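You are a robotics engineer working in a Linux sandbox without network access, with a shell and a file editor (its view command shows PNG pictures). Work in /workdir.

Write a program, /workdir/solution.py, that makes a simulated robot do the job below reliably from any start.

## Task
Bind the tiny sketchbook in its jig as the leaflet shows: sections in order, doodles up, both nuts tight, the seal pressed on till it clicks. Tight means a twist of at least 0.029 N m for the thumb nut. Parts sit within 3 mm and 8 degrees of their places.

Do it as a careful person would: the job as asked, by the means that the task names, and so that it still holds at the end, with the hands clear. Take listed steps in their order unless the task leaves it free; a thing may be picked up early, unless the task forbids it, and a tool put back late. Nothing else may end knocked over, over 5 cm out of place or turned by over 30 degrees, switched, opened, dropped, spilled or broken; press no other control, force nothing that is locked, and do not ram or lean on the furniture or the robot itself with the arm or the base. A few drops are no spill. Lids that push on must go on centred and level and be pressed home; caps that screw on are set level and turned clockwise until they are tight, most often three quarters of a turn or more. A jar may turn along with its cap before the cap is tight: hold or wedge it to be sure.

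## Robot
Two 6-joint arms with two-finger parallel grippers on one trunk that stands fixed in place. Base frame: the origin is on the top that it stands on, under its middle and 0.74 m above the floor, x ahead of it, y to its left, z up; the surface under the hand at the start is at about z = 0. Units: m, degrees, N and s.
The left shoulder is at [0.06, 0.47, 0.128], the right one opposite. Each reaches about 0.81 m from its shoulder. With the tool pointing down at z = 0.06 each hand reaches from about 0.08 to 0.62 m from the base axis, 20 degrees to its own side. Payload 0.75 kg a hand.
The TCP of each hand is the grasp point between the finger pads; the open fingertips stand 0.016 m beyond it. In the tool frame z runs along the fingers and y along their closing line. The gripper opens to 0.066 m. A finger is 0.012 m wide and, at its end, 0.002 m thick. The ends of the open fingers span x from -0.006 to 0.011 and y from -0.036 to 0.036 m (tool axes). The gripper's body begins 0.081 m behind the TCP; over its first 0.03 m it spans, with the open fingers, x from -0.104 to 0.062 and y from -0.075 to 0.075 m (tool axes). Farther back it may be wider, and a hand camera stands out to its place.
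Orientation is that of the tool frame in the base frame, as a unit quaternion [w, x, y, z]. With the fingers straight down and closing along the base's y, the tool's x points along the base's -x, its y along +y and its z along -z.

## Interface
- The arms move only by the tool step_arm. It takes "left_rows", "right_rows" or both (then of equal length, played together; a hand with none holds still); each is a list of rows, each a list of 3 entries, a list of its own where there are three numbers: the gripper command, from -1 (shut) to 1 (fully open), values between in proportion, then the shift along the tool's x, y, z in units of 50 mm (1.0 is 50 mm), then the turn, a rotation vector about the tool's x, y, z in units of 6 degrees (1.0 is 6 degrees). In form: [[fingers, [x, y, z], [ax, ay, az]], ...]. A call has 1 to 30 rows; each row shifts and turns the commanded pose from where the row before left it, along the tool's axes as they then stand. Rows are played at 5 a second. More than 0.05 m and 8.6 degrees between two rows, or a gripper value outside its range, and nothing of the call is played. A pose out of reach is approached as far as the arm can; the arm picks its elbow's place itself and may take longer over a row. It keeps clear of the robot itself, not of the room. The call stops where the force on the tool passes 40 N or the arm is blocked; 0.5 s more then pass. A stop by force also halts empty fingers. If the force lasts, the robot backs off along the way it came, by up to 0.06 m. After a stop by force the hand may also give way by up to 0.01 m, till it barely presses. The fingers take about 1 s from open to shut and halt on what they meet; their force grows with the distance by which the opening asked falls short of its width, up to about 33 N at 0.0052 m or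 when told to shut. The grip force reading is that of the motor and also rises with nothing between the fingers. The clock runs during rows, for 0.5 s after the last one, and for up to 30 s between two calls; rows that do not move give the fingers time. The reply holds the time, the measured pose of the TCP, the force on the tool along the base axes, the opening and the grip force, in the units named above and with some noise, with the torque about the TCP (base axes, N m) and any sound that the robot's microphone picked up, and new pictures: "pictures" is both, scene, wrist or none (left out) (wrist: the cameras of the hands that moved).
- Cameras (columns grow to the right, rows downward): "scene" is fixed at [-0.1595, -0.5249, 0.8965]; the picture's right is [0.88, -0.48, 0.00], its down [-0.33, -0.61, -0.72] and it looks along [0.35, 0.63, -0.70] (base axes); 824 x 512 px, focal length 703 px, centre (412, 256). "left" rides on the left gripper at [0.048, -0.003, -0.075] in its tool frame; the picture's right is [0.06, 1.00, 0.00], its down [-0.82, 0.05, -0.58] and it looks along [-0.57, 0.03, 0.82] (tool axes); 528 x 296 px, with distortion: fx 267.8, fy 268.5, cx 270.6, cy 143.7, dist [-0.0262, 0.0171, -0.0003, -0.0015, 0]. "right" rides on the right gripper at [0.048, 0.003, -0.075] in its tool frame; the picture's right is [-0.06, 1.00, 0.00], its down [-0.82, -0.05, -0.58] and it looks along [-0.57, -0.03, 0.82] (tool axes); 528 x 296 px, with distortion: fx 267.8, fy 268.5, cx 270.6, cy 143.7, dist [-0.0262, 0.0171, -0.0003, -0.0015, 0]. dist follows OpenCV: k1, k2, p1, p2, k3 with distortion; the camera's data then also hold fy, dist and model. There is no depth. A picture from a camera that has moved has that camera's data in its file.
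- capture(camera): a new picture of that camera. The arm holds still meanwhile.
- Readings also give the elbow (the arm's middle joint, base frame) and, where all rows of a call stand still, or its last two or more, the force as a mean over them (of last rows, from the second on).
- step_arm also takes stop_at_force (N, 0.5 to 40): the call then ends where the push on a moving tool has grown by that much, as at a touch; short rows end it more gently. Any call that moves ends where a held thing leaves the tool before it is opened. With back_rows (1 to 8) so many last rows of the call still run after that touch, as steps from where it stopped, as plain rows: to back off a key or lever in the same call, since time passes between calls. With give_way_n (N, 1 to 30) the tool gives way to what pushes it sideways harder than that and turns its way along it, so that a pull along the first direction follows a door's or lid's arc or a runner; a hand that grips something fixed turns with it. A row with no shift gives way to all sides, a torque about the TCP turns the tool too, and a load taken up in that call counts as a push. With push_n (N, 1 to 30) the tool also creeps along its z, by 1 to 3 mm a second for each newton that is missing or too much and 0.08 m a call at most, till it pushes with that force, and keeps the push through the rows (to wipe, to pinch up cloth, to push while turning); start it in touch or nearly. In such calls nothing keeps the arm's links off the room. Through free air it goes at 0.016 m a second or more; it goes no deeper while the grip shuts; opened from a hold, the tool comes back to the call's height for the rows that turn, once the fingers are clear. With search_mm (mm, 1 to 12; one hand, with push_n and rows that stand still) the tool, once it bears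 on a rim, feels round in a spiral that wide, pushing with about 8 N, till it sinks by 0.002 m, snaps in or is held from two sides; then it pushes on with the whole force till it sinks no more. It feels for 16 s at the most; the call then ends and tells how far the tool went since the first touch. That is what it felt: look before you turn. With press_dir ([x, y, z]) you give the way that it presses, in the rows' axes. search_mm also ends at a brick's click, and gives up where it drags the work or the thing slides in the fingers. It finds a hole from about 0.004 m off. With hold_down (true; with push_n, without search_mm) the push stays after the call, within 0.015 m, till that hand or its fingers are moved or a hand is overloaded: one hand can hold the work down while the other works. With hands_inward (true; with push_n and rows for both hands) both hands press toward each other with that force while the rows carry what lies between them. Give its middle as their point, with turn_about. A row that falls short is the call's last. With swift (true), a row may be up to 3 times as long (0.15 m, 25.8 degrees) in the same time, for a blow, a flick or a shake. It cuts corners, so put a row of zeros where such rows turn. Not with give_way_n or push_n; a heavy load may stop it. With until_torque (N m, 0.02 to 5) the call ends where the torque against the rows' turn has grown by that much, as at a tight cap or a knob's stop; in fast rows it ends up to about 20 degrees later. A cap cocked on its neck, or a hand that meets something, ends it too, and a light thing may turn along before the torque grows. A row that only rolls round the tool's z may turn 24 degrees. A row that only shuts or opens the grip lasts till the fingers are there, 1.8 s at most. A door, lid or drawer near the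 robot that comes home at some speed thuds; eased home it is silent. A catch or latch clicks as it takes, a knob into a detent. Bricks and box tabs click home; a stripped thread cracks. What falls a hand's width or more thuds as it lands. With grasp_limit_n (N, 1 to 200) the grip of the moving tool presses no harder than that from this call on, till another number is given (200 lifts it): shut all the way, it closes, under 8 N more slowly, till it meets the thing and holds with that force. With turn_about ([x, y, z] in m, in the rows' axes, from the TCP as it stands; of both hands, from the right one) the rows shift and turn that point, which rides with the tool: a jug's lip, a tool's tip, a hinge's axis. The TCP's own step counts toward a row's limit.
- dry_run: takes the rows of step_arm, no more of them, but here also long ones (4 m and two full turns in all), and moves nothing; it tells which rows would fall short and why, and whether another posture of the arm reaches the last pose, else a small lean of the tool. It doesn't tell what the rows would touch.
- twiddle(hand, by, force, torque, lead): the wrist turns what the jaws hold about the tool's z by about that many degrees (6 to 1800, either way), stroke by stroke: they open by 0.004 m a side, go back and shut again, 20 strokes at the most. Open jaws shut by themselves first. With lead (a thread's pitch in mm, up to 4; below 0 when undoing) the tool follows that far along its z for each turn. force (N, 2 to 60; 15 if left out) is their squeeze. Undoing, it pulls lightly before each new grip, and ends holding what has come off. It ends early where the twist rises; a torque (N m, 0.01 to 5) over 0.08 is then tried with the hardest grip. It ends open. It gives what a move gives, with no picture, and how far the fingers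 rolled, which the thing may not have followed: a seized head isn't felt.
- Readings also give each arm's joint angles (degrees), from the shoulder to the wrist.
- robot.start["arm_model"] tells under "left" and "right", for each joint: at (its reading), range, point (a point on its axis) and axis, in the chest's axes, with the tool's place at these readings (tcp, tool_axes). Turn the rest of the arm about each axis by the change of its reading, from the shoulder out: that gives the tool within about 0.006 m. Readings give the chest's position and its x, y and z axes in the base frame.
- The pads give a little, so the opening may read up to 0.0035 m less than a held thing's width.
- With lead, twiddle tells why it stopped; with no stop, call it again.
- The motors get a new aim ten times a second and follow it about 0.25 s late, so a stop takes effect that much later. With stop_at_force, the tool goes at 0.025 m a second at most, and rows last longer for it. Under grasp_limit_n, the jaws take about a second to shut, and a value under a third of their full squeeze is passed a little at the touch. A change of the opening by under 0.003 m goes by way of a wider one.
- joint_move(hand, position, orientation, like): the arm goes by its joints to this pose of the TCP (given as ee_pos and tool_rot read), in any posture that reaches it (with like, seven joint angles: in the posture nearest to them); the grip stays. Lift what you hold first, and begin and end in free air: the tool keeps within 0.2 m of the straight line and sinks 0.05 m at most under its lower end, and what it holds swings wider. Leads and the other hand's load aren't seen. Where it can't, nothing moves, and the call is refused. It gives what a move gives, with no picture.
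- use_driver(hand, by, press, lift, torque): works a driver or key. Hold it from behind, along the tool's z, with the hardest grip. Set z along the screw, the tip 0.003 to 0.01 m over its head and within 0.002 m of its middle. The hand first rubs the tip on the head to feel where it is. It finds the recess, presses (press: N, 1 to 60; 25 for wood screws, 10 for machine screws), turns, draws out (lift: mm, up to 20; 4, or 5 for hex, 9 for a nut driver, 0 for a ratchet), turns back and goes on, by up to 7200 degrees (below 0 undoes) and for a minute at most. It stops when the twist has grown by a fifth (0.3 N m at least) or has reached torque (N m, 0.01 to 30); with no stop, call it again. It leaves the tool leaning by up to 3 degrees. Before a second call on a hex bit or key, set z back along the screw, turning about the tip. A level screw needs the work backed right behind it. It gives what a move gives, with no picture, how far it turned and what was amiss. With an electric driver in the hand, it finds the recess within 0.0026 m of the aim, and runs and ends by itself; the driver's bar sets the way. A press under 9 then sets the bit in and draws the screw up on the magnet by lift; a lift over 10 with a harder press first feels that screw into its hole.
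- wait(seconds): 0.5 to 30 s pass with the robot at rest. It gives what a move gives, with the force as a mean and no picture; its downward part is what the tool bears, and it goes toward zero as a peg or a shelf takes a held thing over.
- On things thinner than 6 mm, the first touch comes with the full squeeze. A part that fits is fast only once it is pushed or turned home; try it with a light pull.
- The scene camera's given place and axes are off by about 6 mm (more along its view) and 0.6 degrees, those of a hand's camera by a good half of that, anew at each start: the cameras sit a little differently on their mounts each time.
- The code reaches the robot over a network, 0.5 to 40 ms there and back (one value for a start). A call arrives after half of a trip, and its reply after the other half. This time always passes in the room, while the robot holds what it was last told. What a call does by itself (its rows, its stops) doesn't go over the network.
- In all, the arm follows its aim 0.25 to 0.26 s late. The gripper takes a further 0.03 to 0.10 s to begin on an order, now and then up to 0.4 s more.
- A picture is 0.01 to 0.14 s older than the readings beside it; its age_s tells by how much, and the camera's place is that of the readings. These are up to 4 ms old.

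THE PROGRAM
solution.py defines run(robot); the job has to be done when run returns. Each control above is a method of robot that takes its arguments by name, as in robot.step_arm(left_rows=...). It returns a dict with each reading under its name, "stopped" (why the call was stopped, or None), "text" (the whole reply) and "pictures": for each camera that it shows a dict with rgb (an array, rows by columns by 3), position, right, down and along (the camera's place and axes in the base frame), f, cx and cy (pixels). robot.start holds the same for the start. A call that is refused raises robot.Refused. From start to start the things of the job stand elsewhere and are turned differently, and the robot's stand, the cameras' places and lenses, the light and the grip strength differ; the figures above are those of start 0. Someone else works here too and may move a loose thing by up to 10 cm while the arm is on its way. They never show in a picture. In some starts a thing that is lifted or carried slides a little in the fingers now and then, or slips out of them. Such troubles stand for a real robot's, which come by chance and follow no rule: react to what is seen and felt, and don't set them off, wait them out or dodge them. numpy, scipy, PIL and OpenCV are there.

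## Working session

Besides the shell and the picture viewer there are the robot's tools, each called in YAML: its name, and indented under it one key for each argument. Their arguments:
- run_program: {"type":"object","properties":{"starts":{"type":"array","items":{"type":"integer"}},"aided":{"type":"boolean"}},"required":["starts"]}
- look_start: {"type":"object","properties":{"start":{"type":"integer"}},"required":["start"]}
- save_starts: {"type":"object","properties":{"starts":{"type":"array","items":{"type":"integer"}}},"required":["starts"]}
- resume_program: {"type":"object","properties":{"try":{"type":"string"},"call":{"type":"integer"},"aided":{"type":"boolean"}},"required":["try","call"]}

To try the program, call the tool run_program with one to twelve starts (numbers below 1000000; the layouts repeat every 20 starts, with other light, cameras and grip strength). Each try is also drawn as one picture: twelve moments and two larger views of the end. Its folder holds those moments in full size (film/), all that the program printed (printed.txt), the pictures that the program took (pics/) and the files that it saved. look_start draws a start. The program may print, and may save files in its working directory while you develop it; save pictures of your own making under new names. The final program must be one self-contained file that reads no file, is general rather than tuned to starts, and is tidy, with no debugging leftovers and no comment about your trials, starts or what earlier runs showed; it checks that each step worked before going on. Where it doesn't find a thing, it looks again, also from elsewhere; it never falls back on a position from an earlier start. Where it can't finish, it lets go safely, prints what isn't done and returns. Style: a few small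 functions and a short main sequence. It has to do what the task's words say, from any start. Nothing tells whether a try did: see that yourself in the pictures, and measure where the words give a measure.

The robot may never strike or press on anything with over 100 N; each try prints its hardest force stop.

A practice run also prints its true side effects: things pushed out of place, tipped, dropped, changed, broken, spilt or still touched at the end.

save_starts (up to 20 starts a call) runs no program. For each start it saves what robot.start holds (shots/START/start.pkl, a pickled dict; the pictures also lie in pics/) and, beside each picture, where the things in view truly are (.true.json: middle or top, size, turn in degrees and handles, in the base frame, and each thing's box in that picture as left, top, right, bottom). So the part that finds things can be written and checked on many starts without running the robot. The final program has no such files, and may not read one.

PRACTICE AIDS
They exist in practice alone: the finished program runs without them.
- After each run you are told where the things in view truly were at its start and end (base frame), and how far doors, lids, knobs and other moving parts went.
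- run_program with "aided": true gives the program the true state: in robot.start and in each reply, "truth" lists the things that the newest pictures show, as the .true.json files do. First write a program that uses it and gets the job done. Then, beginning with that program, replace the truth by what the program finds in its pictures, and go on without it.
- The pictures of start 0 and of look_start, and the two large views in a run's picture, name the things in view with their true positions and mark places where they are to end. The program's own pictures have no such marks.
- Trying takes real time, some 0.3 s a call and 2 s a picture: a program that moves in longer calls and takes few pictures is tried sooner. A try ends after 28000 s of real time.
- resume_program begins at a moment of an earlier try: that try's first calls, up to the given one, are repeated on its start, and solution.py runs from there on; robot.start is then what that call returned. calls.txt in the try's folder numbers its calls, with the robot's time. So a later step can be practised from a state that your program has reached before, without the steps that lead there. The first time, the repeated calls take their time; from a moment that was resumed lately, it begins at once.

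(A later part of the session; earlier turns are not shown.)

run_program:
  starts: [84,85,86,87,88,89,90,91,92,93,94,95]

```text
start 84: the program ran to its end; ended at 1615 s after 916 calls; force stops 0; side effects: none; picture: runs/031_start84/film.png
truly, at the start (base frame, m): back cover middle [0.225, 0.497, 0.027], turned -94.0 degrees; page section middle [0.338, 0.428, 0.016], turned -87.0 degrees; page section middle [0.277, -0.195, 0.016], turned -93.0 degrees; page section middle [0.249, 0.502, 0.021], turned -87.0 degrees; page section middle [0.281, -0.117, 0.016], turned -93.0 degrees; page section middle [0.342, 0.35, 0.016], turned -87.0 degrees; page section middle [0.258, 0.346, 0.016], turned -87.0 degrees; page section middle [0.285, -0.039, 0.016], turned -93.0 degrees; front cover middle [0.369, -0.043, 0.018], turned -93.0 degrees; spine strip middle [0.361, -0.199, 0.017], turned -93.0 degrees; thumb nut middle [0.44, -0.065, 0.017], turned -93.0 degrees; thumb nut middle [0.437, -0.125, 0.017], turned -93.0 degrees; round seal middle [0.434, -0.185, 0.016], turned -93.0 degrees; yellow t-shirt middle [0.311, -0.429, 0.037], its own corners (two of the hem, then the upper outer ends) [[0.23, -0.384, 0.002], [0.398, -0.36, 0.012], [0.376, -0.414, 0.001], [0.276, -0.43, 0.001]], the middle of its top edge [0.398, -0.489, 0.006], 19% lying open; binding parts board middle [0.328, 0.428, 0.008], turned -87.0 degrees; binding jig middle [0.31, 0.15, 0.02], turned -90.0 degrees
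truly, at the end (base frame, m): back cover middle [0.311, 0.149, 0.049], turned -90.0 degrees; page section middle [0.311, 0.15, 0.039], turned -88.0 degrees; page section middle [0.312, 0.15, 0.04], turned -88.0 degrees; page section middle [0.311, 0.15, 0.042], turned -88.0 degrees; page section middle [0.31, 0.15, 0.044], turned -90.0 degrees; page section middle [0.31, 0.15, 0.045], turned -90.0 degrees; front cover middle [0.31, 0.15, 0.053], turned -90.0 degrees; spine strip middle [0.311, 0.166, 0.053], turned 90.0 degrees; thumb nut middle [0.327, 0.166, 0.059], turned 97.0 degrees; thumb nut middle [0.295, 0.166, 0.059], turned 55.0 degrees; round seal middle [0.31, 0.142, 0.056], turned 130.0 degrees; binding jig middle [0.31, 0.15, 0.02], turned -90.0 degrees; binding parts board middle [0.355, -0.121, 0.008], turned -93.0 degrees; yellow t-shirt middle [0.311, -0.429, 0.037], its own corners (two of the hem, then the upper outer ends) [[0.23, -0.384, 0.002], [0.398, -0.36, 0.012], [0.376, -0.414, 0.001], [0.276, -0.43, 0.001]], the middle of its top edge [0.398, -0.489, 0.006], 19% lying open; binding leaflet middle [0.598, 0.105, 0.133], turned -89.0 degrees; binding parts board middle [0.328, 0.428, 0.008], turned -87.0 degrees
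blue section: a move of the left arm ended early (stopped in row 18 (left hand): the held thing left the tool; the commanded pose is now the measured one)
blue section: a move of the left arm ended early (stopped in row 9 (left hand): the held thing left the tool; the commanded pose is now the measured one)
yellow section: a move of the right arm ended early (stopped in row 9 (right hand): the held thing left the tool; the commanded pose is now the measured one)

start 85: the program ran to its end; ended at 1297 s after 699 calls; force stops 0; side effects: none; picture: runs/031_start85/film.png
truly, at the start (base frame, m): back cover middle [0.474, 0.218, 0.013], turned -96.0 degrees; page section middle [0.332, 0.48, 0.016], turned -90.0 degrees; page section middle [0.294, -0.184, 0.016], turned -74.0 degrees; page section middle [0.248, 0.558, 0.016], turned -90.0 degrees; page section middle [0.273, -0.109, 0.016], turned -74.0 degrees; page section middle [0.331, 0.402, 0.016], turned -90.0 degrees; page section middle [0.247, 0.402, 0.016], turned -90.0 degrees; page section middle [0.251, -0.034, 0.016], turned -74.0 degrees; front cover middle [0.332, -0.011, 0.018], turned -74.0 degrees; spine strip middle [0.375, -0.161, 0.017], turned -74.0 degrees; thumb nut middle [0.406, -0.008, 0.017], turned -74.0 degrees; thumb nut middle [0.423, -0.066, 0.017], turned -74.0 degrees; round seal middle [0.439, -0.124, 0.016], turned -74.0 degrees; binding parts board middle [0.344, -0.088, 0.008], turned -74.0 degrees; binding jig middle [0.31, 0.2, 0.02], turned -90.0 degrees; binding parts board middle [0.322, 0.48, 0.008], turned -90.0 degrees
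truly, at the end (base frame, m): back cover middle [0.31, 0.2, 0.049], turned -90.0 degrees; page section middle [0.311, 0.2, 0.039], turned -89.0 degrees; page section middle [0.311, 0.2, 0.04], turned -89.0 degrees; page section middle [0.311, 0.2, 0.042], turned -88.0 degrees; page section middle [0.31, 0.2, 0.044], turned -88.0 degrees; page section middle [0.311, 0.2, 0.045], turned -88.0 degrees; front cover middle [0.31, 0.2, 0.053], turned -89.0 degrees; spine strip middle [0.311, 0.216, 0.053], turned -89.0 degrees; thumb nut middle [0.326, 0.216, 0.059], turned 101.0 degrees; thumb nut middle [0.294, 0.216, 0.059], turned 77.0 degrees; round seal middle [0.31, 0.192, 0.056], turned 152.0 degrees; binding jig middle [0.31, 0.2, 0.02], turned -90.0 degrees; yellow t-shirt middle [0.311, -0.379, 0.037], its own corners (two of the hem, then the upper outer ends) [[0.23, -0.334, 0.002], [0.398, -0.309, 0.012], [0.376, -0.364, 0.001], [0.276, -0.379, 0.001]], the middle of its top edge [0.398, -0.439, 0.006], 19% lying open; binding parts board middle [0.344, -0.088, 0.008], turned -74.0 degrees; binding leaflet middle [0.62, 0.18, 0.133], turned -88.0 degrees; binding parts board middle [0.322, 0.48, 0.008], turned -90.0 degrees
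pink section: a move of the left arm ended early (stopped in row 11 (left hand): the held thing left the tool; the commanded pose is now the measured one)

start 86: the program ran to its end; ended at 1254 s after 718 calls; force stops 0; side effects: none; picture: runs/031_start86/film.png
truly, at the start (base frame, m): back cover middle [0.177, 0.131, 0.013], turned -3.0 degrees; page section middle [0.334, 0.409, 0.016], turned -91.0 degrees; page section middle [0.311, -0.195, 0.016], turned -85.0 degrees; page section middle [0.251, 0.489, 0.016], turned -91.0 degrees; page section middle [0.304, -0.117, 0.016], turned -85.0 degrees; page section middle [0.332, 0.331, 0.016], turned -91.0 degrees; page section middle [0.248, 0.333, 0.016], turned -91.0 degrees; page section middle [0.297, -0.04, 0.016], turned -85.0 degrees; front cover middle [0.381, -0.032, 0.018], turned -85.0 degrees; spine strip middle [0.395, -0.187, 0.017], turned -85.0 degrees; thumb nut middle [0.454, -0.043, 0.017], turned -85.0 degrees; thumb nut middle [0.459, -0.103, 0.017], turned -85.0 degrees; round seal middle [0.465, -0.163, 0.016], turned -85.0 degrees; binding parts board middle [0.378, -0.111, 0.008], turned -85.0 degrees; binding parts board middle [0.324, 0.409, 0.008], turned -91.0 degrees; binding jig middle [0.31, 0.15, 0.02], turned -90.0 degrees
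truly, at the end (base frame, m): back cover middle [0.31, 0.15, 0.049], turned -90.0 degrees; page section middle [0.31, 0.15, 0.039], turned -89.0 degrees; page section middle [0.31, 0.15, 0.04], turned -89.0 degrees; page section middle [0.31, 0.15, 0.042], turned -89.0 degrees; page section middle [0.31, 0.15, 0.044], turned -89.0 degrees; page section middle [0.311, 0.15, 0.045], turned -89.0 degrees; front cover middle [0.311, 0.15, 0.053], turned -90.0 degrees; spine strip middle [0.31, 0.166, 0.053], turned -90.0 degrees; thumb nut middle [0.326, 0.166, 0.059], turned 101.0 degrees; thumb nut middle [0.294, 0.166, 0.059], turned 91.0 degrees; round seal middle [0.311, 0.142, 0.056], turned 141.0 degrees; binding jig middle [0.31, 0.15, 0.02], turned -90.0 degrees; binding parts board middle [0.377, -0.111, 0.008], turned -85.0 degrees; yellow t-shirt middle [0.311, -0.429, 0.037], its own corners (two of the hem, then the upper outer ends) [[0.23, -0.384, 0.002], [0.398, -0.359, 0.012], [0.376, -0.414, 0.001], [0.276, -0.429, 0.001]], the middle of its top edge [0.398, -0.489, 0.006], 19% lying open; binding parts board middle [0.324, 0.409, 0.008], turned -91.0 degrees; binding leaflet middle [0.62, 0.15, 0.133], turned -90.0 degrees

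start 87: the program ran to its end; ended at 1265 s after 720 calls; force stops 0; side effects: none; picture: runs/031_start87/film.png
truly, at the start (base frame, m): back cover middle [0.428, 0.284, 0.018], turned -151.0 degrees; page section middle [0.364, 0.434, 0.016], turned -86.0 degrees; page section middle [0.265, -0.141, 0.016], turned -86.0 degrees; page section middle [0.275, 0.506, 0.016], turned -86.0 degrees; page section middle [0.258, -0.063, 0.016], turned -86.0 degrees; page section middle [0.369, 0.356, 0.016], turned -86.0 degrees; page section middle [0.285, 0.351, 0.016], turned -86.0 degrees; page section middle [0.252, 0.014, 0.016], turned -86.0 degrees; front cover middle [0.336, 0.021, 0.018], turned -86.0 degrees; spine strip middle [0.348, -0.135, 0.017], turned -86.0 degrees; thumb nut middle [0.409, 0.009, 0.017], turned -86.0 degrees; thumb nut middle [0.414, -0.051, 0.017], turned -86.0 degrees; round seal middle [0.419, -0.111, 0.016], turned -86.0 degrees; yellow t-shirt middle [0.311, -0.379, 0.037], its own corners (two of the hem, then the upper outer ends) [[0.23, -0.334, 0.002], [0.398, -0.31, 0.012], [0.376, -0.364, 0.001], [0.276, -0.38, 0.001]], the middle of its top edge [0.398, -0.439, 0.006], 19% lying open; binding parts board middle [0.354, 0.434, 0.008], turned -86.0 degrees; binding jig middle [0.31, 0.2, 0.02], turned -90.0 degrees
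truly, at the end (base frame, m): back cover middle [0.311, 0.2, 0.049], turned -90.0 degrees; page section middle [0.31, 0.199, 0.039], turned -90.0 degrees; page section middle [0.311, 0.199, 0.04], turned -90.0 degrees; page section middle [0.311, 0.2, 0.042], turned -89.0 degrees; page section middle [0.31, 0.2, 0.044], turned -89.0 degrees; page section middle [0.31, 0.2, 0.045], turned -89.0 degrees; front cover middle [0.311, 0.199, 0.053], turned -90.0 degrees; spine strip middle [0.31, 0.217, 0.053], turned -90.0 degrees; thumb nut middle [0.327, 0.216, 0.059], turned -106.0 degrees; thumb nut middle [0.295, 0.216, 0.059], turned 98.0 degrees; round seal middle [0.311, 0.191, 0.056], turned 140.0 degrees; binding jig middle [0.31, 0.2, 0.02], turned -90.0 degrees; yellow t-shirt middle [0.311, -0.379, 0.037], its own corners (two of the hem, then the upper outer ends) [[0.23, -0.334, 0.002], [0.398, -0.31, 0.012], [0.376, -0.364, 0.001], [0.276, -0.38, 0.001]], the middle of its top edge [0.398, -0.439, 0.006], 19% lying open; binding parts board middle [0.332, -0.058, 0.008], turned -86.0 degrees; binding parts board middle [0.354, 0.434, 0.008], turned -86.0 degrees; binding leaflet middle [0.612, 0.218, 0.133], turned -90.0 degrees

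start 88: the program ran to its end; ended at 1593 s after 860 calls; force stops 0; side effects: none; picture: runs/031_start88/film.png
truly, at the start (base frame, m): back cover middle [0.237, 0.484, 0.028], turned 61.0 degrees; page section middle [0.34, 0.425, 0.016], turned -90.0 degrees; page section middle [0.263, -0.176, 0.016], turned -96.0 degrees; page section middle [0.255, 0.499, 0.024], turned -91.0 degrees; page section middle [0.272, -0.099, 0.016], turned -96.0 degrees; page section middle [0.34, 0.347, 0.016], turned -90.0 degrees; page section middle [0.256, 0.347, 0.016], turned -90.0 degrees; page section middle [0.281, -0.021, 0.016], turned -96.0 degrees; front cover middle [0.364, -0.031, 0.018], turned -96.0 degrees; spine strip middle [0.347, -0.186, 0.017], turned -96.0 degrees; thumb nut middle [0.434, -0.057, 0.017], turned -96.0 degrees; thumb nut middle [0.427, -0.116, 0.017], turned -96.0 degrees; round seal middle [0.42, -0.176, 0.016], turned -96.0 degrees; yellow t-shirt middle [0.311, -0.429, 0.037], its own corners (two of the hem, then the upper outer ends) [[0.23, -0.384, 0.002], [0.398, -0.36, 0.012], [0.376, -0.414, 0.001], [0.276, -0.43, 0.001]], the middle of its top edge [0.398, -0.489, 0.006], 19% lying open; binding parts board middle [0.33, 0.425, 0.008], turned -90.0 degrees; binding jig middle [0.31, 0.15, 0.02], turned -90.0 degrees
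truly, at the end (base frame, m): back cover middle [0.311, 0.149, 0.049], turned -90.0 degrees; page section middle [0.31, 0.15, 0.039], turned -90.0 degrees; page section middle [0.311, 0.15, 0.04], turned -90.0 degrees; page section middle [0.31, 0.15, 0.042], turned -90.0 degrees; page section middle [0.311, 0.15, 0.044], turned -90.0 degrees; page section middle [0.311, 0.15, 0.045], turned -90.0 degrees; page section middle [0.311, 0.15, 0.047], turned -90.0 degrees; front cover middle [0.311, 0.15, 0.053], turned -90.0 degrees; spine strip middle [0.311, 0.166, 0.053], turned 90.0 degrees; thumb nut middle [0.327, 0.166, 0.059], turned 91.0 degrees; thumb nut middle [0.295, 0.166, 0.059], turned 82.0 degrees; round seal middle [0.311, 0.142, 0.056], turned 103.0 degrees; binding jig middle [0.31, 0.15, 0.02], turned -90.0 degrees; binding parts board middle [0.345, -0.107, 0.008], turned -96.0 degrees; yellow t-shirt middle [0.311, -0.429, 0.037], its own corners (two of the hem, then the upper outer ends) [[0.23, -0.384, 0.002], [0.398, -0.36, 0.012], [0.376, -0.414, 0.001], [0.276, -0.43, 0.001]], the middle of its top edge [0.398, -0.489, 0.006], 19% lying open; binding parts board middle [0.33, 0.425, 0.008], turned -90.0 degrees
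pink section: a move of the left arm ended early (stopped in row 9 (left hand): the held thing left the tool; the commanded pose is now the measured one)

start 89: the program ran to its end; ended at 1260 s after 699 calls; force stops 0; side effects: none; picture: runs/031_start89/film.png
truly, at the start (base frame, m): back cover middle [0.377, 0.292, 0.013], turned -116.0 degrees; page section middle [0.311, 0.487, 0.016], turned -91.0 degrees; page section middle [0.256, -0.148, 0.016], turned -85.0 degrees; page section middle [0.229, 0.566, 0.016], turned -91.0 degrees; page section middle [0.25, -0.07, 0.016], turned -85.0 degrees; page section middle [0.31, 0.409, 0.016], turned -91.0 degrees; page section middle [0.226, 0.41, 0.016], turned -91.0 degrees; page section middle [0.244, 0.007, 0.016], turned -85.0 degrees; front cover middle [0.327, 0.014, 0.018], turned -85.0 degrees; spine strip middle [0.34, -0.141, 0.017], turned -85.0 degrees; thumb nut middle [0.401, 0.002, 0.017], turned -85.0 degrees; thumb nut middle [0.405, -0.058, 0.017], turned -85.0 degrees; round seal middle [0.41, -0.118, 0.016], turned -85.0 degrees; yellow t-shirt middle [0.261, -0.379, 0.037], its own corners (two of the hem, then the upper outer ends) [[0.18, -0.334, 0.002], [0.348, -0.31, 0.012], [0.326, -0.364, 0.001], [0.226, -0.38, 0.001]], the middle of its top edge [0.348, -0.439, 0.006], 19% lying open; binding parts board middle [0.301, 0.487, 0.008], turned -91.0 degrees; binding leaflet middle [0.57, 0.215, 0.133], turned -90.0 degrees
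truly, at the end (base frame, m): back cover middle [0.261, 0.199, 0.049], turned -90.0 degrees; page section middle [0.26, 0.2, 0.039], turned -90.0 degrees; page section middle [0.26, 0.2, 0.04], turned -90.0 degrees; page section middle [0.261, 0.2, 0.042], turned -90.0 degrees; page section middle [0.26, 0.2, 0.044], turned -90.0 degrees; page section middle [0.26, 0.2, 0.045], turned -90.0 degrees; front cover middle [0.261, 0.2, 0.053], turned -90.0 degrees; spine strip middle [0.261, 0.216, 0.053], turned -90.0 degrees; thumb nut middle [0.277, 0.216, 0.059], turned 80.0 degrees; thumb nut middle [0.245, 0.216, 0.059], turned 72.0 degrees; round seal middle [0.261, 0.192, 0.056], turned 138.0 degrees; binding jig middle [0.26, 0.2, 0.02], turned -90.0 degrees; yellow t-shirt middle [0.261, -0.379, 0.037], its own corners (two of the hem, then the upper outer ends) [[0.18, -0.334, 0.002], [0.348, -0.31, 0.012], [0.326, -0.364, 0.001], [0.226, -0.38, 0.001]], the middle of its top edge [0.348, -0.439, 0.006], 19% lying open; binding parts board middle [0.324, -0.064, 0.008], turned -85.0 degrees; binding leaflet middle [0.57, 0.215, 0.133], turned -90.0 degrees; binding parts board middle [0.301, 0.487, 0.008], turned -91.0 degrees
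back cover: the back cover has shifted in the fingers

start 90: the program ran to its end; ended at 1528 s after 3880 calls; force stops 0; side effects: none; picture: runs/031_start90/film.png
truly, at the start (base frame, m): back cover middle [0.232, 0.516, 0.023], turned 104.0 degrees; page section middle [0.348, 0.397, 0.016], turned -90.0 degrees; page section middle [0.286, -0.172, 0.016], turned -97.0 degrees; page section middle [0.265, 0.476, 0.016], turned -90.0 degrees; page section middle [0.296, -0.095, 0.016], turned -97.0 degrees; page section middle [0.348, 0.319, 0.016], turned -90.0 degrees; page section middle [0.264, 0.32, 0.016], turned -90.0 degrees; page section middle [0.305, -0.017, 0.016], turned -97.0 degrees; front cover middle [0.388, -0.027, 0.018], turned -97.0 degrees; spine strip middle [0.37, -0.182, 0.017], turned -97.0 degrees; thumb nut middle [0.458, -0.054, 0.017], turned -97.0 degrees; thumb nut middle [0.451, -0.113, 0.017], turned -97.0 degrees; round seal middle [0.444, -0.173, 0.016], turned -97.0 degrees; yellow t-shirt middle [0.311, -0.429, 0.037], its own corners (two of the hem, then the upper outer ends) [[0.23, -0.384, 0.002], [0.398, -0.36, 0.012], [0.376, -0.414, 0.001], [0.276, -0.43, 0.001]], the middle of its top edge [0.398, -0.489, 0.006], 19% lying open; binding parts board middle [0.338, 0.397, 0.008], turned -90.0 degrees; binding jig middle [0.31, 0.15, 0.02], turned -90.0 degrees
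truly, at the end (base frame, m): back cover middle [0.31, 0.15, 0.049], turned -90.0 degrees; page section middle [0.309, 0.15, 0.039], turned -90.0 degrees; page section middle [0.057, -0.027, 0.001], turned -80.0 degrees; page section middle [0.265, 0.476, 0.016], turned -90.0 degrees; page section middle [0.296, -0.095, 0.016], turned -97.0 degrees; page section middle [0.348, 0.319, 0.016], turned -90.0 degrees; page section middle [0.264, 0.32, 0.016], turned -90.0 degrees; page section middle [0.305, -0.017, 0.016], turned -97.0 degrees; front cover middle [0.388, -0.027, 0.018], turned -97.0 degrees; thumb nut middle [0.458, -0.054, 0.017], turned -97.0 degrees; thumb nut middle [0.451, -0.113, 0.017], turned -97.0 degrees; round seal middle [0.444, -0.173, 0.016], turned -97.0 degrees; yellow t-shirt middle [0.311, -0.429, 0.037], its own corners (two of the hem, then the upper outer ends) [[0.23, -0.384, 0.002], [0.398, -0.36, 0.012], [0.376, -0.414, 0.001], [0.276, -0.43, 0.001]], the middle of its top edge [0.398, -0.489, 0.006], 19% lying open; binding parts board middle [0.369, -0.104, 0.008], turned -97.0 degrees; binding jig middle [0.31, 0.15, 0.02], turned -90.0 degrees
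pink section: the fingers closed on something else or on nothing
pink section: the fingers closed on something else or on nothing
pink section: the fingers closed on something else or on nothing
pink section: the fingers closed on something else or on nothing
pink section: a move of the left arm ended early (stopped in row 5 (left hand): the held thing left the tool; the commanded pose is now the measured one)
pink section: the fingers closed on something else or on nothing
pink section: the fingers closed on something else or on nothing
Stopped, since the pink section is not to be found. Not bound in: pink section, blue section, yellow section, green section, orange section, grey section, front cover, spine strip, thumb nut, thumb nut, seal.

start 91: the program ran to its end; ended at 1146 s after 363 calls; force stops 0; side effects: none; picture: runs/031_start91/film.png
truly, at the start (base frame, m): back cover middle [0.323, 0.235, 0.024], turned -121.0 degrees; page section middle [0.368, 0.359, 0.016], turned -85.0 degrees; page section middle [0.293, -0.239, 0.016], turned -92.0 degrees; page section middle [0.278, 0.43, 0.016], turned -85.0 degrees; page section middle [0.295, -0.161, 0.016], turned -92.0 degrees; page section middle [0.374, 0.281, 0.016], turned -85.0 degrees; page section middle [0.29, 0.274, 0.018], turned -85.0 degrees; page section middle [0.298, -0.083, 0.016], turned -92.0 degrees; front cover middle [0.382, -0.086, 0.018], turned -92.0 degrees; spine strip middle [0.377, -0.242, 0.017], turned -92.0 degrees; thumb nut middle [0.453, -0.106, 0.017], turned -92.0 degrees; thumb nut middle [0.451, -0.166, 0.017], turned -92.0 degrees; binding parts board middle [0.369, -0.164, 0.008], turned -92.0 degrees; binding jig middle [0.31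, 0.1, 0.02], turned -90.0 degrees; binding leaflet middle [0.615, 0.089, 0.133], turned -89.0 degrees; binding parts board middle [0.358, 0.358, 0.008], turned -85.0 degrees
truly, at the end (base frame, m): page section middle [0.368, 0.359, 0.016], turned -85.0 degrees; page section middle [0.297, -0.226, 0.016], turned -92.0 degrees; page section middle [0.278, 0.43, 0.016], turned -85.0 degrees; page section middle [0.3, -0.148, 0.016], turned -92.0 degrees; page section middle [0.374, 0.281, 0.016], turned -85.0 degrees; page section middle [0.29, 0.274, 0.016], turned -85.0 degrees; page section middle [0.302, -0.071, 0.016], turned -92.0 degrees; front cover middle [0.374, -0.109, 0.014], turned -135.0 degrees; spine strip middle [0.381, -0.228, 0.017], turned -92.0 degrees; thumb nut middle [0.457, -0.093, 0.017], turned -92.0 degrees; thumb nut middle [0.455, -0.153, 0.017], turned -92.0 degrees; round seal middle [0.452, -0.213, 0.016], turned -92.0 degrees; binding parts board middle [0.374, -0.15, 0.008], turned -92.0 degrees; binding jig middle [0.31, 0.1, 0.02], turned -90.0 degrees; binding parts board middle [0.358, 0.358, 0.008], turned -85.0 degrees; binding leaflet middle [0.615, 0.089, 0.133], turned -89.0 degrees
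back cover: a move of the left arm ended early (stopped in row 13 (left hand): the held thing left the tool; the commanded pose is now the measured one)
back cover: the fingers closed on something else or on nothing
back cover: the fingers closed on something else or on nothing
back cover: the fingers closed on something else or on nothing
back cover: the fingers closed on something else or on nothing
back cover: the fingers closed on something else or on nothing
back cover: the fingers closed on something else or on nothing
back cover: the fingers closed on something else or on nothing
Stopped, since the back cover could not be put in. Not bound in: back cover, white section, pink section, blue section, yellow section, green section, orange section, grey section, front cover, spine strip, thumb nut, thumb nut, seal.

start 92: the program ran to its end; ended at 1159 s after 550 calls; force stops 0; side effects: none; picture: runs/031_start92/film.png
truly, at the start (base frame, m): back cover middle [0.24, 0.279, 0.019], turned -171.0 degrees; page section middle [0.365, 0.352, 0.016], turned -85.0 degrees; page section middle [0.247, -0.242, 0.016], turned -90.0 degrees; page section middle [0.274, 0.422, 0.016], turned -85.0 degrees; page section middle [0.246, -0.164, 0.016], turned -90.0 degrees; page section middle [0.372, 0.274, 0.016], turned -85.0 degrees; page section middle [0.286, 0.266, 0.016], turned -83.0 degrees; page section middle [0.246, -0.086, 0.016], turned -90.0 degrees; front cover middle [0.33, -0.085, 0.018], turned -90.0 degrees; spine strip middle [0.331, -0.241, 0.017], turned -90.0 degrees; thumb nut middle [0.402, -0.103, 0.017], turned -90.0 degrees; thumb nut middle [0.402, -0.163, 0.017], turned -90.0 degrees; round seal middle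 [0.403, -0.223, 0.016], turned -90.0 degrees; binding jig middle [0.31, 0.1, 0.02], turned -90.0 degrees; binding parts board middle [0.32, -0.163, 0.008], turned -90.0 degrees; binding leaflet middle [0.609, 0.053, 0.133], turned -88.0 degrees
truly, at the end (base frame, m): back cover middle [0.31, 0.1, 0.049], turned -90.0 degrees; page section middle [0.307, 0.093, 0.044], turned -90.0 degrees; page section middle [0.315, 0.093, 0.045], turned -90.0 degrees; front cover middle [0.31, 0.092, 0.052], turned -90.0 degrees; spine strip middle [0.139, 0.051, 0.002], turned -89.0 degrees; thumb nut middle [0.402, -0.103, 0.017], turned -90.0 degrees; thumb nut middle [0.402, -0.163, 0.017], turned -90.0 degrees; round seal middle [0.403, -0.223, 0.016], turned -90.0 degrees; yellow t-shirt middle [0.311, -0.479, 0.037], its own corners (two of the hem, then the upper outer ends) [[0.23, -0.434, 0.002], [0.398, -0.41, 0.012], [0.376, -0.464, 0.001], [0.276, -0.48, 0.001]], the middle of its top edge [0.398, -0.539, 0.006], 19% lying open; binding parts board middle [0.355, 0.351, 0.008], turned -85.0 degrees; binding jig middle [0.31, 0.1, 0.02], turned -90.0 degrees; binding parts board middle [0.32, -0.163, 0.008], turned -90.0 degrees; binding leaflet middle [0.609, 0.053, 0.133], turned -88.0 degrees
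pink section: a move of the left arm ended early (stopped in row 13 (left hand): the held thing left the tool; the commanded pose is now the measured one)
yellow section: a move of the left arm ended early (stopped in row 11 (left hand): the held thing left the tool; the commanded pose is now the measured one)
yellow section: a move of the left arm ended early (stopped in row 15 (left hand): the held thing left the tool; the commanded pose is now the measured one)
green section: the green section does not lie in its place
grey section: the grey section does not lie in its place
spine strip: a move of the left arm ended early (stopped in row 9 (left hand): the held thing left the tool; the commanded pose is now the measured one)
Stopped, since the spine strip is not to be found. Not bound in: spine strip, thumb nut, thumb nut, seal.

start 93: the program ran to its end; ended at 1534 s after 1053 calls; force stops 0; side effects: none; picture: runs/031_start93/film.png
truly, at the start (base frame, m): back cover middle [0.204, 0.151, 0.013], turned -56.0 degrees; page section middle [0.367, 0.355, 0.016], turned -88.0 degrees; page section middle [0.267, -0.214, 0.016], turned -89.0 degrees; page section middle [0.281, 0.431, 0.016], turned -88.0 degrees; page section middle [0.265, -0.136, 0.016], turned -89.0 degrees; page section middle [0.369, 0.277, 0.016], turned -88.0 degrees; page section middle [0.285, 0.275, 0.016], turned -88.0 degrees; page section middle [0.264, -0.058, 0.016], turned -89.0 degrees; front cover middle [0.348, -0.056, 0.018], turned -89.0 degrees; spine strip middle [0.351, -0.212, 0.017], turned -89.0 degrees; thumb nut middle [0.42, -0.072, 0.017], turned -89.0 degrees; thumb nut middle [0.421, -0.132, 0.017], turned -89.0 degrees; binding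 jig middle [0.31, 0.1, 0.02], turned -90.0 degrees; binding parts board middle [0.339, -0.134, 0.008], turned -89.0 degrees; binding parts board middle [0.357, 0.355, 0.008], turned -88.0 degrees; binding leaflet middle [0.604, 0.098, 0.133], turned -88.0 degrees
truly, at the end (base frame, m): back cover middle [0.31, 0.099, 0.049], turned -90.0 degrees; page section middle [0.311, 0.1, 0.039], turned -90.0 degrees; page section middle [0.31, 0.1, 0.04], turned -90.0 degrees; page section middle [0.31, 0.1, 0.042], turned -90.0 degrees; page section middle [0.311, 0.1, 0.044], turned -90.0 degrees; page section middle [0.31, 0.1, 0.045], turned -90.0 degrees; front cover middle [0.31, 0.1, 0.053], turned -91.0 degrees; spine strip middle [0.311, 0.116, 0.053], turned -91.0 degrees; thumb nut middle [0.326, 0.116, 0.059], turned 100.0 degrees; thumb nut middle [0.294, 0.116, 0.059], turned 70.0 degrees; round seal middle [0.31, 0.092, 0.056], turned 134.0 degrees; binding jig middle [0.31, 0.1, 0.02], turned -90.0 degrees; binding parts board middle [0.339, -0.134, 0.008], turned -89.0 degrees; yellow t-shirt middle [0.311, -0.479, 0.037], its own corners (two of the hem, then the upper outer ends) [[0.23, -0.434, 0.002], [0.398, -0.41, 0.012], [0.376, -0.464, 0.001], [0.276, -0.48, 0.001]], the middle of its top edge [0.398, -0.539, 0.006], 19% lying open; binding parts board middle [0.357, 0.355, 0.008], turned -88.0 degrees; binding leaflet middle [0.604, 0.098, 0.133], turned -88.0 degrees
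orange section: a move of the left arm ended early (stopped in row 9 (left hand): the held thing left the tool; the commanded pose is now the measured one)
grey section: a move of the left arm ended early (stopped in row 7 (left hand): the held thing left the tool; the commanded pose is now the measured one)
grey section: the fingers closed on something else or on nothing

start 94: the program ran to its end; ended at 1290 s after 736 calls; force stops 0; side effects: none; picture: runs/031_start94/film.png
truly, at the start (base frame, m): back cover middle [0.308, 0.446, 0.025], turned -147.0 degrees; page section middle [0.348, 0.425, 0.021], turned -86.0 degrees; page section middle [0.275, -0.157, 0.016], turned -90.0 degrees; page section middle [0.258, 0.495, 0.016], turned -85.0 degrees; page section middle [0.276, -0.079, 0.016], turned -90.0 degrees; page section middle [0.355, 0.346, 0.016], turned -85.0 degrees; page section middle [0.272, 0.339, 0.016], turned -85.0 degrees; page section middle [0.277, -0.001, 0.016], turned -90.0 degrees; front cover middle [0.361, -0.002, 0.018], turned -90.0 degrees; spine strip middle [0.359, -0.158, 0.017], turned -90.0 degrees; thumb nut middle [0.432, -0.021, 0.017], turned -90.0 degrees; thumb nut middle [0.432, -0.081, 0.017], turned -90.0 degrees; round seal middle [0.431, -0.141, 0.016], turned -90.0 degrees; yellow t-shirt middle [0.311, -0.429, 0.037], its own corners (two of the hem, then the upper outer ends) [[0.23, -0.384, 0.002], [0.398, -0.36, 0.012], [0.376, -0.414, 0.001], [0.276, -0.43, 0.001]], the middle of its top edge [0.398, -0.489, 0.006], 19% lying open; binding parts board middle [0.339, 0.423, 0.008], turned -85.0 degrees; binding jig middle [0.31, 0.15, 0.02], turned -90.0 degrees
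truly, at the end (base frame, m): back cover middle [0.311, 0.149, 0.049], turned -90.0 degrees; page section middle [0.311, 0.15, 0.039], turned -89.0 degrees; page section middle [0.311, 0.15, 0.04], turned -89.0 degrees; page section middle [0.311, 0.15, 0.042], turned -89.0 degrees; page section middle [0.311, 0.15, 0.044], turned -89.0 degrees; page section middle [0.311, 0.15, 0.045], turned -89.0 degrees; front cover middle [0.311, 0.15, 0.053], turned -89.0 degrees; spine strip middle [0.311, 0.166, 0.053], turned -90.0 degrees; thumb nut middle [0.327, 0.166, 0.059], turned 76.0 degrees; thumb nut middle [0.295, 0.166, 0.059], turned 70.0 degrees; round seal middle [0.311, 0.142, 0.056], turned 135.0 degrees; binding jig middle [0.31, 0.15, 0.02], turned -90.0 degrees; yellow t-shirt middle [0.311, -0.429, 0.037], its own corners (two of the hem, then the upper outer ends) [[0.23, -0.384, 0.002], [0.398, -0.36, 0.012], [0.376, -0.414, 0.001], [0.276, -0.43, 0.001]], the middle of its top edge [0.398, -0.489, 0.006], 19% lying open; binding parts board middle [0.35, -0.08, 0.008], turned -90.0 degrees; binding parts board middle [0.339, 0.423, 0.008], turned -85.0 degrees; binding leaflet middle [0.616, 0.237, 0.133], turned -92.0 degrees

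start 95: the program ran to its end; ended at 1631 s after 824 calls; force stops 0; side effects: none; picture: runs/031_start95/film.png
truly, at the start (base frame, m): back cover middle [0.232, 0.405, 0.022], turned -16.0 degrees; page section middle [0.355, 0.424, 0.016], turned -94.0 degrees; page section middle [0.267, -0.172, 0.016], turned -86.0 degrees; page section middle [0.277, 0.508, 0.016], turned -94.0 degrees; page section middle [0.261, -0.094, 0.016], turned -86.0 degrees; page section middle [0.349, 0.346, 0.016], turned -94.0 degrees; page section middle [0.266, 0.352, 0.016], turned -93.0 degrees; page section middle [0.256, -0.016, 0.016], turned -86.0 degrees; front cover middle [0.34, -0.01, 0.018], turned -86.0 degrees; spine strip middle [0.351, -0.166, 0.017], turned -86.0 degrees; thumb nut middle [0.413, -0.023, 0.017], turned -86.0 degrees; thumb nut middle [0.417, -0.083, 0.017], turned -86.0 degrees; round seal middle [0.421, -0.143, 0.016], turned -86.0 degrees; yellow t-shirt middle [0.311, -0.429, 0.037], its own corners (two of the hem, then the upper outer ends) [[0.23, -0.384, 0.002], [0.398, -0.36, 0.012], [0.376, -0.414, 0.001], [0.276, -0.43, 0.001]], the middle of its top edge [0.398, -0.489, 0.006], 19% lying open; binding parts board middle [0.345, 0.425, 0.008], turned -94.0 degrees; binding jig middle [0.31, 0.15, 0.02], turned -90.0 degrees
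truly, at the end (base frame, m): back cover middle [0.311, 0.149, 0.049], turned -90.0 degrees; page section middle [0.311, 0.15, 0.039], turned -90.0 degrees; page section middle [0.311, 0.15, 0.04], turned -90.0 degrees; page section middle [0.31, 0.15, 0.042], turned -90.0 degrees; page section middle [0.311, 0.15, 0.044], turned -89.0 degrees; page section middle [0.311, 0.15, 0.045], turned -90.0 degrees; front cover middle [0.311, 0.15, 0.053], turned -91.0 degrees; spine strip middle [0.311, 0.166, 0.053], turned -91.0 degrees; thumb nut middle [0.295, 0.166, 0.059], turned 88.0 degrees; thumb nut middle [0.327, 0.166, 0.059], turned 106.0 degrees; round seal middle [0.311, 0.142, 0.056], turned 159.0 degrees; binding jig middle [0.31, 0.15, 0.02], turned -90.0 degrees; yellow t-shirt middle [0.311, -0.429, 0.037], its own corners (two of the hem, then the upper outer ends) [[0.23, -0.384, 0.002], [0.398, -0.36, 0.012], [0.376, -0.414, 0.001], [0.276, -0.43, 0.001]], the middle of its top edge [0.398, -0.489, 0.006], 19% lying open; binding parts board middle [0.335, -0.089, 0.008], turned -86.0 degrees; binding leaflet middle [0.593, 0.097, 0.133], turned -90.0 degrees; binding parts board middle [0.345, 0.425, 0.008], turned -94.0 degrees
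back cover: the fingers closed on something else or on nothing
back cover: the fingers closed on something else or on nothing
```

```bash
cd /workdir/runs; awk '/STATE white/{f=1} f' 031_start90/log.txt | grep -v "^  fit\|settle\| 200\. \]" | cut -c1-160 | head -90
```

```text
STATE white 257.6
  c105 move r to [ 285.  -174.7   44.8] [ 7.9 -3.2 -6.7] err [ 0.6  0.2 -0.1] [-0.3 -0.  -0.1] F [-1.1 -1.6 -1.5] w 65.9
#26 look right sight/locate/fetch pink section t=272
  spot pink section [ 287.4 -171.9   15.1] [ 0.4 -0.2 -7. ] score 0.90
  c108 fingers 59 -> 59.0 grip 0.2 z 45.2
  c109 move r to [ 287.2 -173.9   13. ] [ 0.4 -0.2 -7. ] err [-1.7  0.2  0. ] [ 0.   0.2 -0. ] F [-2.9 -3.  -3.2] w 59.0
  c110 fingers 0 -> 44.3 grip 8.7 z 13.6
  held [0.  2.  1.5] [0. 0. 0.]
  c111 move r to [ 287.2 -173.9   33.4] [ 0.4 -0.2 -7. ] err [-0.2  1.4  0.7] [ 0.  -0.1 -0.2] F [ 5.3  7.2 -0.6] w 44.3
  c112 move l to [280.  338.6 110. ] [ 0.   0.  -0.2] err [-0.3 -0.1  1.1] [-0.1  0.   0.2] F [-1.9  0.9  0.1] w 65.9
  c113 move r to [141.4  48.6  23.5] [ 0.  0. 45.] err [0.5 1.  2.4] [ 0.2 -0.3 -0.1] F [1.4 4.2 0.3] w 44.3
  c114 move r to [141.4  48.6  -0.5] [ 0.  0. 45.] err [-0.2  0.3  1.7] [ 0.2 -0.2 -0.1] F [0.1 2.7 0.5] w 44.3
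  c116 fingers 56 -> 56.5 grip 0.1 z 1.4
  c117 move r to [140.7  48.9  26.4] [ 0.3 -0.1 45. ] err [-0.5 -0.1 -2.8] [0.  0.1 0.1] F [ 1.1 10.6 -0.2] w 56.5
  c118 move r to [ 280.  -241.3  110. ] [ 0.   0.  45.1] err [ 0.2 -0.6  0.1] [-0.1  0.1  0. ] F [ 0.8  1.8 -1.1] w 56.5
  c119 move l to [138.9  50.8  33. ] [ 0.   0.  44.9] err [-1.9 -1.1  1.1] [-0.1  0.1 -0.1] F [ 0.5 -6.7 -0.9] w 65.9
#27 look left sight/locate/fetch pink section t=306
#28 look left scan/look_around/places/locate pink section t=312
  c125 move r to [ 280.  -304.1  110. ] [ 0.   0.  45.1] err [0.7 0.7 1.2] [-0.  -0.2  0.1] F [ 2.5  1.3 -0.2] w 56.5
  c126 move l to [280.  275.9 110. ] [ 0.   0.  90.2] err [ 0.1 -0.2 -0. ] [-0.   0.3  0.3] F [-2.9  2.3 -1. ] w 65.9
  c127 move l to [ 88.  -18.5  35.8] [ 30.5  -0.1 105.6] err [-1.2  1.7 -0.5] [0.  0.1 0.1] F [ 0.6 -1.6 -0.7] w 65.9
#29 look left sight/locate/fetch pink section t=340
  spot pink section [ 65.9 -16.9   8.5] [-19.2  -5.4 -62.3] score 0.39
  c130 move l to [280.  271.6 110. ] [  0.    0.  107.9] err [ 0.   0.2 -1. ] [-0.1  0.1 -0. ] F [ 5.1 -3.3  0.9] w 65.9
  c131 move r to [86.6  0.7 31. ] [  3.1  36.7 112. ] err [0.6 0.7 0.1] [-0.1  0.1  0.2] F [ -3.1 -16.7  -1.4] w 65.9
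#30 look right sight/locate/fetch pink section t=361
  spot pink section [ 62.3 -12.2   0.4] [ 0.  -0.  22.8] score 0.49
  c134 move r to [88.  -1.3 22.8] [ 19.5  29.4 109.9] err [-0.2 -0.3 -1.2] [-0.1  0.2 -0.1] F [-0.7 -2.6 -0.1] w 65.9
#31 look right sight/locate/fetch pink section t=374
  spot pink section [ 62.2 -12.6   2.6] [11.6 20.3 23.6] score 0.62
  c137 fingers 55 -> 55.1 grip 0.1 z 21.2
  c138 move r to [72.4 -5.7 -7.1] [ 36.2  22.1 111.7] err [ 1.1 -2.2 22.1] [-0.3 -1.5 -2.4] F [ 4.8 -8.6 22.7] w 56.2
  c139 fingers 0 -> 27.7 grip 6.0 z 6.1
TROUBLE the fingers closed on something else or on nothing
  c141 fingers 40 -> 39.2 grip 0.0 z 10.8
  c142 move r to [104.5 -16.3  35.8] [ 35.   23.1 105.8] err [-6.5 -5.8 17.2] [-0.1 -0.4 -2.8] F [ 1.5  4.4 -3.5] w 39.2
  c143 move r to [ 280.  -304.2  110. ] [  0.    0.  107.1] err [-11.6   1.4  17.4] [ 0.5  0.7 -2.6] F [-0.3 -0.2  0.2] w 39.2
  c144 move r to [ 78.8 -27.3  29.8] [11.6 20.3 23.6] err [ 7.  -6.2 13.8] [-0.3 -0.3 -2.8] F [-0.2  0.3 -1.1] w 65.9
#32 look right sight/locate/fetch pink section t=409
  spot pink section [ 71.  -11.3  13.4] [60.4 11.  82.4] score 0.39
  c147 move r to [ 90.9 -29.9  38.9] [ 35.7 -10.3  79.4] err [-2.  -2.4 -3.8] [-0.8  0.1  0.7] F [ 0.9  2.3 -1.8] w 65.9
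#33 look right sight/locate/fetch pink section t=422
  spot pink section [ 64.6 -15.3   7.8] [ -0.8 -38.6   7.8] score 0.20
  c150 move r to [160. -50. 200.] [27.4 27.4 86.9] err [ 3.2 -2.1 -4.7] [-0.1 -0.2  0.4] F [ 0.  -1.1 -1.1] w 65.9
#34 look right scan/look_around/places/locate pink section t=434
  c153 move r to [ 280.  -304.1  110. ] [ 0.   0.  90.7] err [ 2.1  0.9 -3.7] [ 0.  -0.2  0.9] F [-0.1 -1.1 -0.1] w 65.9
  c154 move l to [ 88.  -18.5  35.8] [ 30.5  -0.1 105.6] err [ 1.8  1.2 -1.1] [-0.2  0.1 -0.3] F [-3.4 13.5 -2. ] w 65.9
#35 look left sight/locate/fetch pink section t=468
  spot pink section [ 63.5 -17.6   6.3] [-6.3 -3.7 21.3] score 0.51
  c157 move l to [280.  270.4 110. ] [  0.    0.  107.4] err [ 0.1 -1.   0.1] [-0.2 -0.1 -0.2] F [ 1.  -1.1 -1.4] w 65.9
  c158 move r to [87.6 -5.3 29.6] [ 11.7  30.8 107. ] err [ 1.7 -0.  -3. ] [ 0.  -0.   0.7] F [1.6 4.1 1.7] w 65.9
#36 look right sight/locate/fetch pink section t=490
  spot pink section [ 62.3 -12.1   4. ] [ 9.2  1.2 22.7] score 0.53
  c161 move r to [ 280.  -303.6  110. ] [  0.    0.  110.6] err [ 0.7  0.9 -4.4] [ 0.1 -0.3  0.4] F [4.4 3.6 0.7] w 65.9
  c162 move l to [82.9 -8.5 32.5] [ 18.4   8.1 113. ] err [1.3 1.  1.3] [-0.1 -0.  -0.2] F [-2.   6.9 -1.2] w 65.9
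#37 look left sight/locate/fetch pink section t=514
  spot pink section [ 64.4 -15.4  -1.2] [ 5.9 -1.8 23.4] score 0.58
  c165 move l to [280. 273. 110.] [  0.    0.  113.8] err [-0.6 -0.1 -0.1] [-0.   0.   0.1] F [ 2.8 -1.7  0.6] w 65.9
  c166 move r to [ 75.3 -43.3  18.3] [35.5  4.4 23.5] err [-0.2 -2.8 -1.7] [-0.2 -0.2  0.1] F [-2.5 -3.3 -1.8] w 65.9
#38 look right sight/locate/fetch pink section t=542
  spot pink section [ 65.1 -17.5  10.1] [-17.2 -29.2  10.1] score 0.39
  c169 move r to [ 280.  -309.9  110. ] [ 0.   0.  24.4] err [1.5 0.9 0.1] [ 0.1 -0.   0.4] F [3.1 2.2 0.8] w 65.9
  c170 move r to [89.1  0.5 80.5] [-27.   14.3  98.9] err [1.8 2.7 0. ] [-0.1 -0.1  0.5] F [ 0.8 -7.6 -1.8] w 65.9
#39 look right sight/locate/fetch pink section t=569
  spot pink section [ 82.5 -15.8  49.8] [-37.9   1.3 101.3] score 0.00
  c173 move r to [200.   5. 200.] [11.8 11.8 89.4] err [-0.8 -1.8 -2.5] [ 0.2  0.2 -0.2] F [-1.7 -5.5 -5.9] w 65.9
#40 look right scan/survey/places/locate pink section t=573
  c176 move r to [ 200. -135.  200.] [11.8 11.8 89.4] err [ 2.1  0.6 -1.6] [-0.2  0.1  0. ] F [-0.8 -0.1 -2.9] w 65.9
#41 look right scan/survey/places/locate pink section t=578
  c179 move r to [ 280. -165.  110.] [ 0.  0. 90.] err [-0.1  1.  -0.4] [ 0.1 -0.1  0.3] F [-0.4  0.7 -0.7] w 65.9
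  c180 move l to [160. 125. 200.] [27.4 27.4 86.9] err [ 0.  -1.  -0.1] [ 0.1 -0.1 -0.1] F [ 0.6 -1.8  0.9] w 65.9
#42 look left scan/survey/places/locate pink section t=584
  c183 move l to [170. 155. 200.] [11.8 11.8 89.4] err [ 0.1  0.3 -0.2] [ 0.1 -0.1  0.3] F [-1.8  5.  -4. ] w 65.9
#43 look left scan/survey/places/locate pink section t=588
  c186 move l to [170. 295. 200.] [11.8 11.8 89.4] err [0.7 1.1 0. ] [-0.  -0.2 -0.1] F [-2.1  1.7 -0.7] w 65.9
#44 look left scan/survey/places/locate pink section t=591
  c189 move l to [170. 435. 200.] [11.8 11.8 89.4] err [-0.7  1.1 -0.1] [ 0.3  0.1 -0. ] F [-1.6  0.1  0.9] w 65.9
#45 look left scan/survey/places/locate pink section t=595
  c192 move l to [170. 575. 200.] [11.8 11.8 89.4] err [ 2.1 -1.8 -0.8] [0.2 0.1 0.2] F [ 3.6  2.4 -1. ] w 65.9
#46 look left scan/survey/places/locate pink section t=600
  c195 move r to [ 280.  -301.6  110. ] [ 0.   0.  90.3] err [ 0.4  1.  -1.2] [-0.1 -0.1  0.3] F [-6.9 -4.3 -2.9] w 65.9
  c196 move r to [90.2 -0.1 30.2] [ 19.6  29.3 109.6] err [ 0.1 -0.9  0.6] [-0.2  0.2 -0.1] F [ 1.2  1.9 -0.4] w 65.9
#47 look right sight/locate/fetch pink section t=624
  spot pink section [ 62.  -12.7   0.1] [ 0.  -0.  22.9] score 0.57
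  c199 move r to [ 280.  -304.5  110. ] [  0.    0.  112.6] err [ 0.1  0.6 -1. ] [ 0.1 -0.3  0.2] F [4.2 3.6 2. ] w 65.9
  c200 fingers 55 -> 55.4 grip 0.0 z 109.2
  c201 move r to [90.1 -0.8 20.9] [ 19.5  29.4 109.9] err [-1.5  0.1  0.7] [-0.2  0.3  0.1] F [ -1.8 -10.6  -0.6] w 55.4
  c202 move r to [73.9 -7.6 -9.4] [ 19.5  29.4 109.9] err [-0.2 -2.8 15.5] [-0.6 -1.3 -0.7] F [ 5.7  7.8 14.9] w 56.2
  c203 fingers 0 -> 12.2 grip 6.6 z 2.4
TROUBLE the fingers closed on something else or on nothing
```

```bash
cd /workdir/runs; awk '/^jig/{f=1} f' 031_start91/log.txt | grep -v "^  fit\|settle\| 200\. \]" | cut -c1-160 | head -60
```

```text
jig [303.2 101.7   0. ] [0.  0.  0.4] [-0.054 -0.007  0.213 -0.57   2.335 -3.149] [-0.07  -0.193  0.507  0.85   0.79  -0.461]
  c37 move r to [230. -60. 200.] [11.8 11.8 89.4] err [ 0.8 -0.5 -0.5] [-0.1  0.3 -0. ] F [3.5 8.4 2.2] w 66.0
#10 look right scan/survey/places/locate back cover t=93
  c40 move r to [ 230. -200.  200.] [11.8 11.8 89.4] err [ 2.1 -0.3 -0.6] [-0.1  0.   0.3] F [5.1 6.7 2.6] w 66.0
#11 look right scan/survey/places/locate back cover t=97
  c43 move r to [ 280. -230.  110.] [ 0.   0.  90.3] err [ 0.7 -0.   0.7] [-0.2 -0.1  0.1] F [0.5 0.7 1. ] w 66.0
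  c44 move l to [160.  60. 200.] [27.4 27.4 86.9] err [ 0.2 -0.5  0.6] [-0.3 -0.2  0.3] F [ 1.3 -0.1  0.4] w 66.0
#12 look left scan/survey/places/locate back cover t=107
  c47 move l to [200.  90. 200.] [11.8 11.8 89.4] err [-1.  -0.1 -1.1] [-0.1  0.1  0. ] F [ 2.1 -2.1 -0.6] w 66.0
#13 look left scan/survey/places/locate back cover t=111
  c50 move l to [200. 230. 200.] [11.8 11.8 89.4] err [-0.5 -0.8  0.1] [-0.2  0.2 -0.1] F [ 0.2  0.5 -1.1] w 66.0
#14 look left scan/survey/places/locate back cover t=115
  c53 move l to [200. 370. 200.] [11.8 11.8 89.4] err [-0.7  0.6 -0.3] [ 0.3  0.1 -0.1] F [0.1 0.6 4.1] w 66.0
#15 look left scan/survey/places/locate back cover t=119
  c56 move l to [200. 510. 200.] [11.8 11.8 89.4] err [-0.9 -0.8  0.8] [ 0.1 -0.1 -0.2] F [-2.7 -0.9 -1.4] w 66.0
#16 look left scan/survey/places/locate back cover t=123
  c59 move l to [324.1 245.2  60.6] [ 10.9   3.8 -30.5] err [-0.2  1.2 -0.7] [-0.2  0.3 -0.2] F [-0.9  1.  -2.2] w 66.0
#17 look left sight/locate/fetch back cover t=144
  spot back cover [314.9 240.1  10.6] [ 10.8   3.7 -30.5] score 0.86
  c62 fingers 50 -> 49.9 grip 0.1 z 60.5
  c63 move l to [322.1 249.6  24.6] [ 10.8   3.7 -30.5] err [-0.1  0.3 -0.1] [-0.1  0.  -0.1] F [ 0.4  0.  -1.1] w 49.9
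  c64 fingers 0 -> 35.2 grip 8.5 z 24.7
  held [  0.  -14.7 -12. ] [0. 0. 0.]
  c65 move l to [322.1 249.6  53.2] [ 10.8   3.7 -30.5] err [ 0.8 -1.4 -0.6] [-0.1  0.   0.1] F [ 3.3 -2.5 -2. ] w 35.2
  STOP left stopped in row 13 (left hand): the held thing left the tool; the commanded pose is now the measured one [303.3 119.4  75.4] [-2.6  0.4  0.2] []
TROUBLE a move of the left arm ended early (stopped in row 13 (left hand): the held thing left the tool; the commanded pose is now the measured one)
  c69 move l to [243. 120. 200.] [11.8 11.8 89.4] err [0.6 3.9 9.4] [-0.6  0.7 -0.3] F [-5.3  6.2 -5.9] w 66.0
#18 look left scan/look_around/recover/install back cover t=168
  c72 move l to [324.5 159.1  75.1] [ 19.5  -7.3 170.8] err [-0.3 -1.   0.6] [0.1 0.1 0. ] F [-0.1  0.8 -0.8] w 66.0
#19 look left sight/locate/fetch back cover t=198
  spot back cover [319.8 192.8  17.6] [ 4.2 13.  -3.9] score 0.59
  c76 move l to [331.5 206.   64.4] [ 4.2 13.  -3.9] err [-0.1  1.   0.9] [ 0.2  0.1 -0.1] F [-4.6  2.7 -2.1] w 66.0
#20 look left sight/locate/fetch back cover t=213
  spot back cover [319.5 193.3  20.1] [ 3.6 12.4 -2.4] score 0.00
  c80 move r to [ 383.7 -111.7   61.7] [ 28.2  10.6 -77.8] err [-1.1  0.4  1.4] [ 0.2 -0.2  0.3] F [3.1 1.9 0.9] w 66.0
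#21 look right sight/locate/fetch back cover t=226
  spot back cover [379.7 -86.6  23.7] [-12.5  17.3  89.6] score 0.57
  c83 move r to [ 280.  -361.3  110. ] [  0.    0.  -79.2] err [ 2.4 -1.  -1.3] [-0.   0.1 -0. ] F [ 0.2 -1.  -0.9] w 66.0
  c84 move l to [365.1 -71.3  69. ] [-12.5  17.3  89.6] err [-2.5  2.1  4. ] [0.1 0.4 0.1] F [-1.6  2.4 -1.4] w 66.0
#22 look left sight/locate/fetch back cover t=241
  spot back cover [373.  -84.6  19.2] [ 20.8  10.9 -87.3] score 0.50
  c87 move l to [383.8 -65.9  74.3] [-10.1  22.9 177.8] err [0.2 3.4 4.4] [0.5 0.4 0.1] F [  8.1 -13.2   2.2] w 66.0
#23 look left sight/locate/fetch back cover t=254
  spot back cover [382.3 -84.6   6.2] [-18.1 -14.8 -89.8] score 0.48
  c91 move l to [401.2 -68.2  49.5] [-18.1 -14.8 -89.8] err [ 0.2 -0.5 -0.9] [-0.3 -0.  -0. ] F [ 15.7 -19.4   1.4] w 66.0
#24 look left sight/locate/fetch back cover t=274
  spot back cover [372.2 -73.4   6.9] [-17.3   3.3  10.2] score 0.45
  c94 move l to [280.  226.5 110. ] [ -0.   -0.  -91.1] err [ 0.8  1.1 -1.3] [-0. -0.  0.] F [ 4.1 -4.1  0.6] w 66.0
  c95 move r to [386.8 -63.5  70.8] [ -0.   -0.  -90.5] err [2.7 0.2 2.5] [-0.1  0.3  0. ] F [-3.4 -2.4  0.7] w 66.0
#25 look right sight/locate/fetch back cover t=289
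  spot back cover [380.9 -65.8  23.8] [-0.1 -0.  88.3] score 0.46
  c99 move r to [363.9 -65.3  70.8] [-0.1 -0.  88.3] err [ 0.6 -0.8 -4.8] [ 0.5  0.1 -0.3] F [ 8.  10.1  0.7] w 66.0
#26 look right sight/locate/fetch back cover t=305
  spot back cover [372.1 -65.1  23.3] [ 16.6   3.8 -91.2] score 0.47
  c103 move r to [382.2 -76.3  70.9] [ 16.6   3.8 -91.2] err [-1.5  0.3 -0.5] [-0.1  0.4  0. ] F [6.8 9.4 0.3] w 66.0
#27 look right sight/locate/fetch back cover t=320
  spot back cover [367.3 -84.6   5.1] [33.2 -8.1 89.2] score 0.49
  c107 move r to [ 363.7 -106.4   49.9] [33.2 -8.1 89.2] err [-0.3 -0.2  1.5] [ 0.1 -0.  -0.1] F [4.9 3.5 0.3] w 66.0
#28 look right sight/locate/fetch back cover t=334
  spot back cover [374.6 -83.4  13.1] [-0.1 -0.1 -1.4] score 0.54
```

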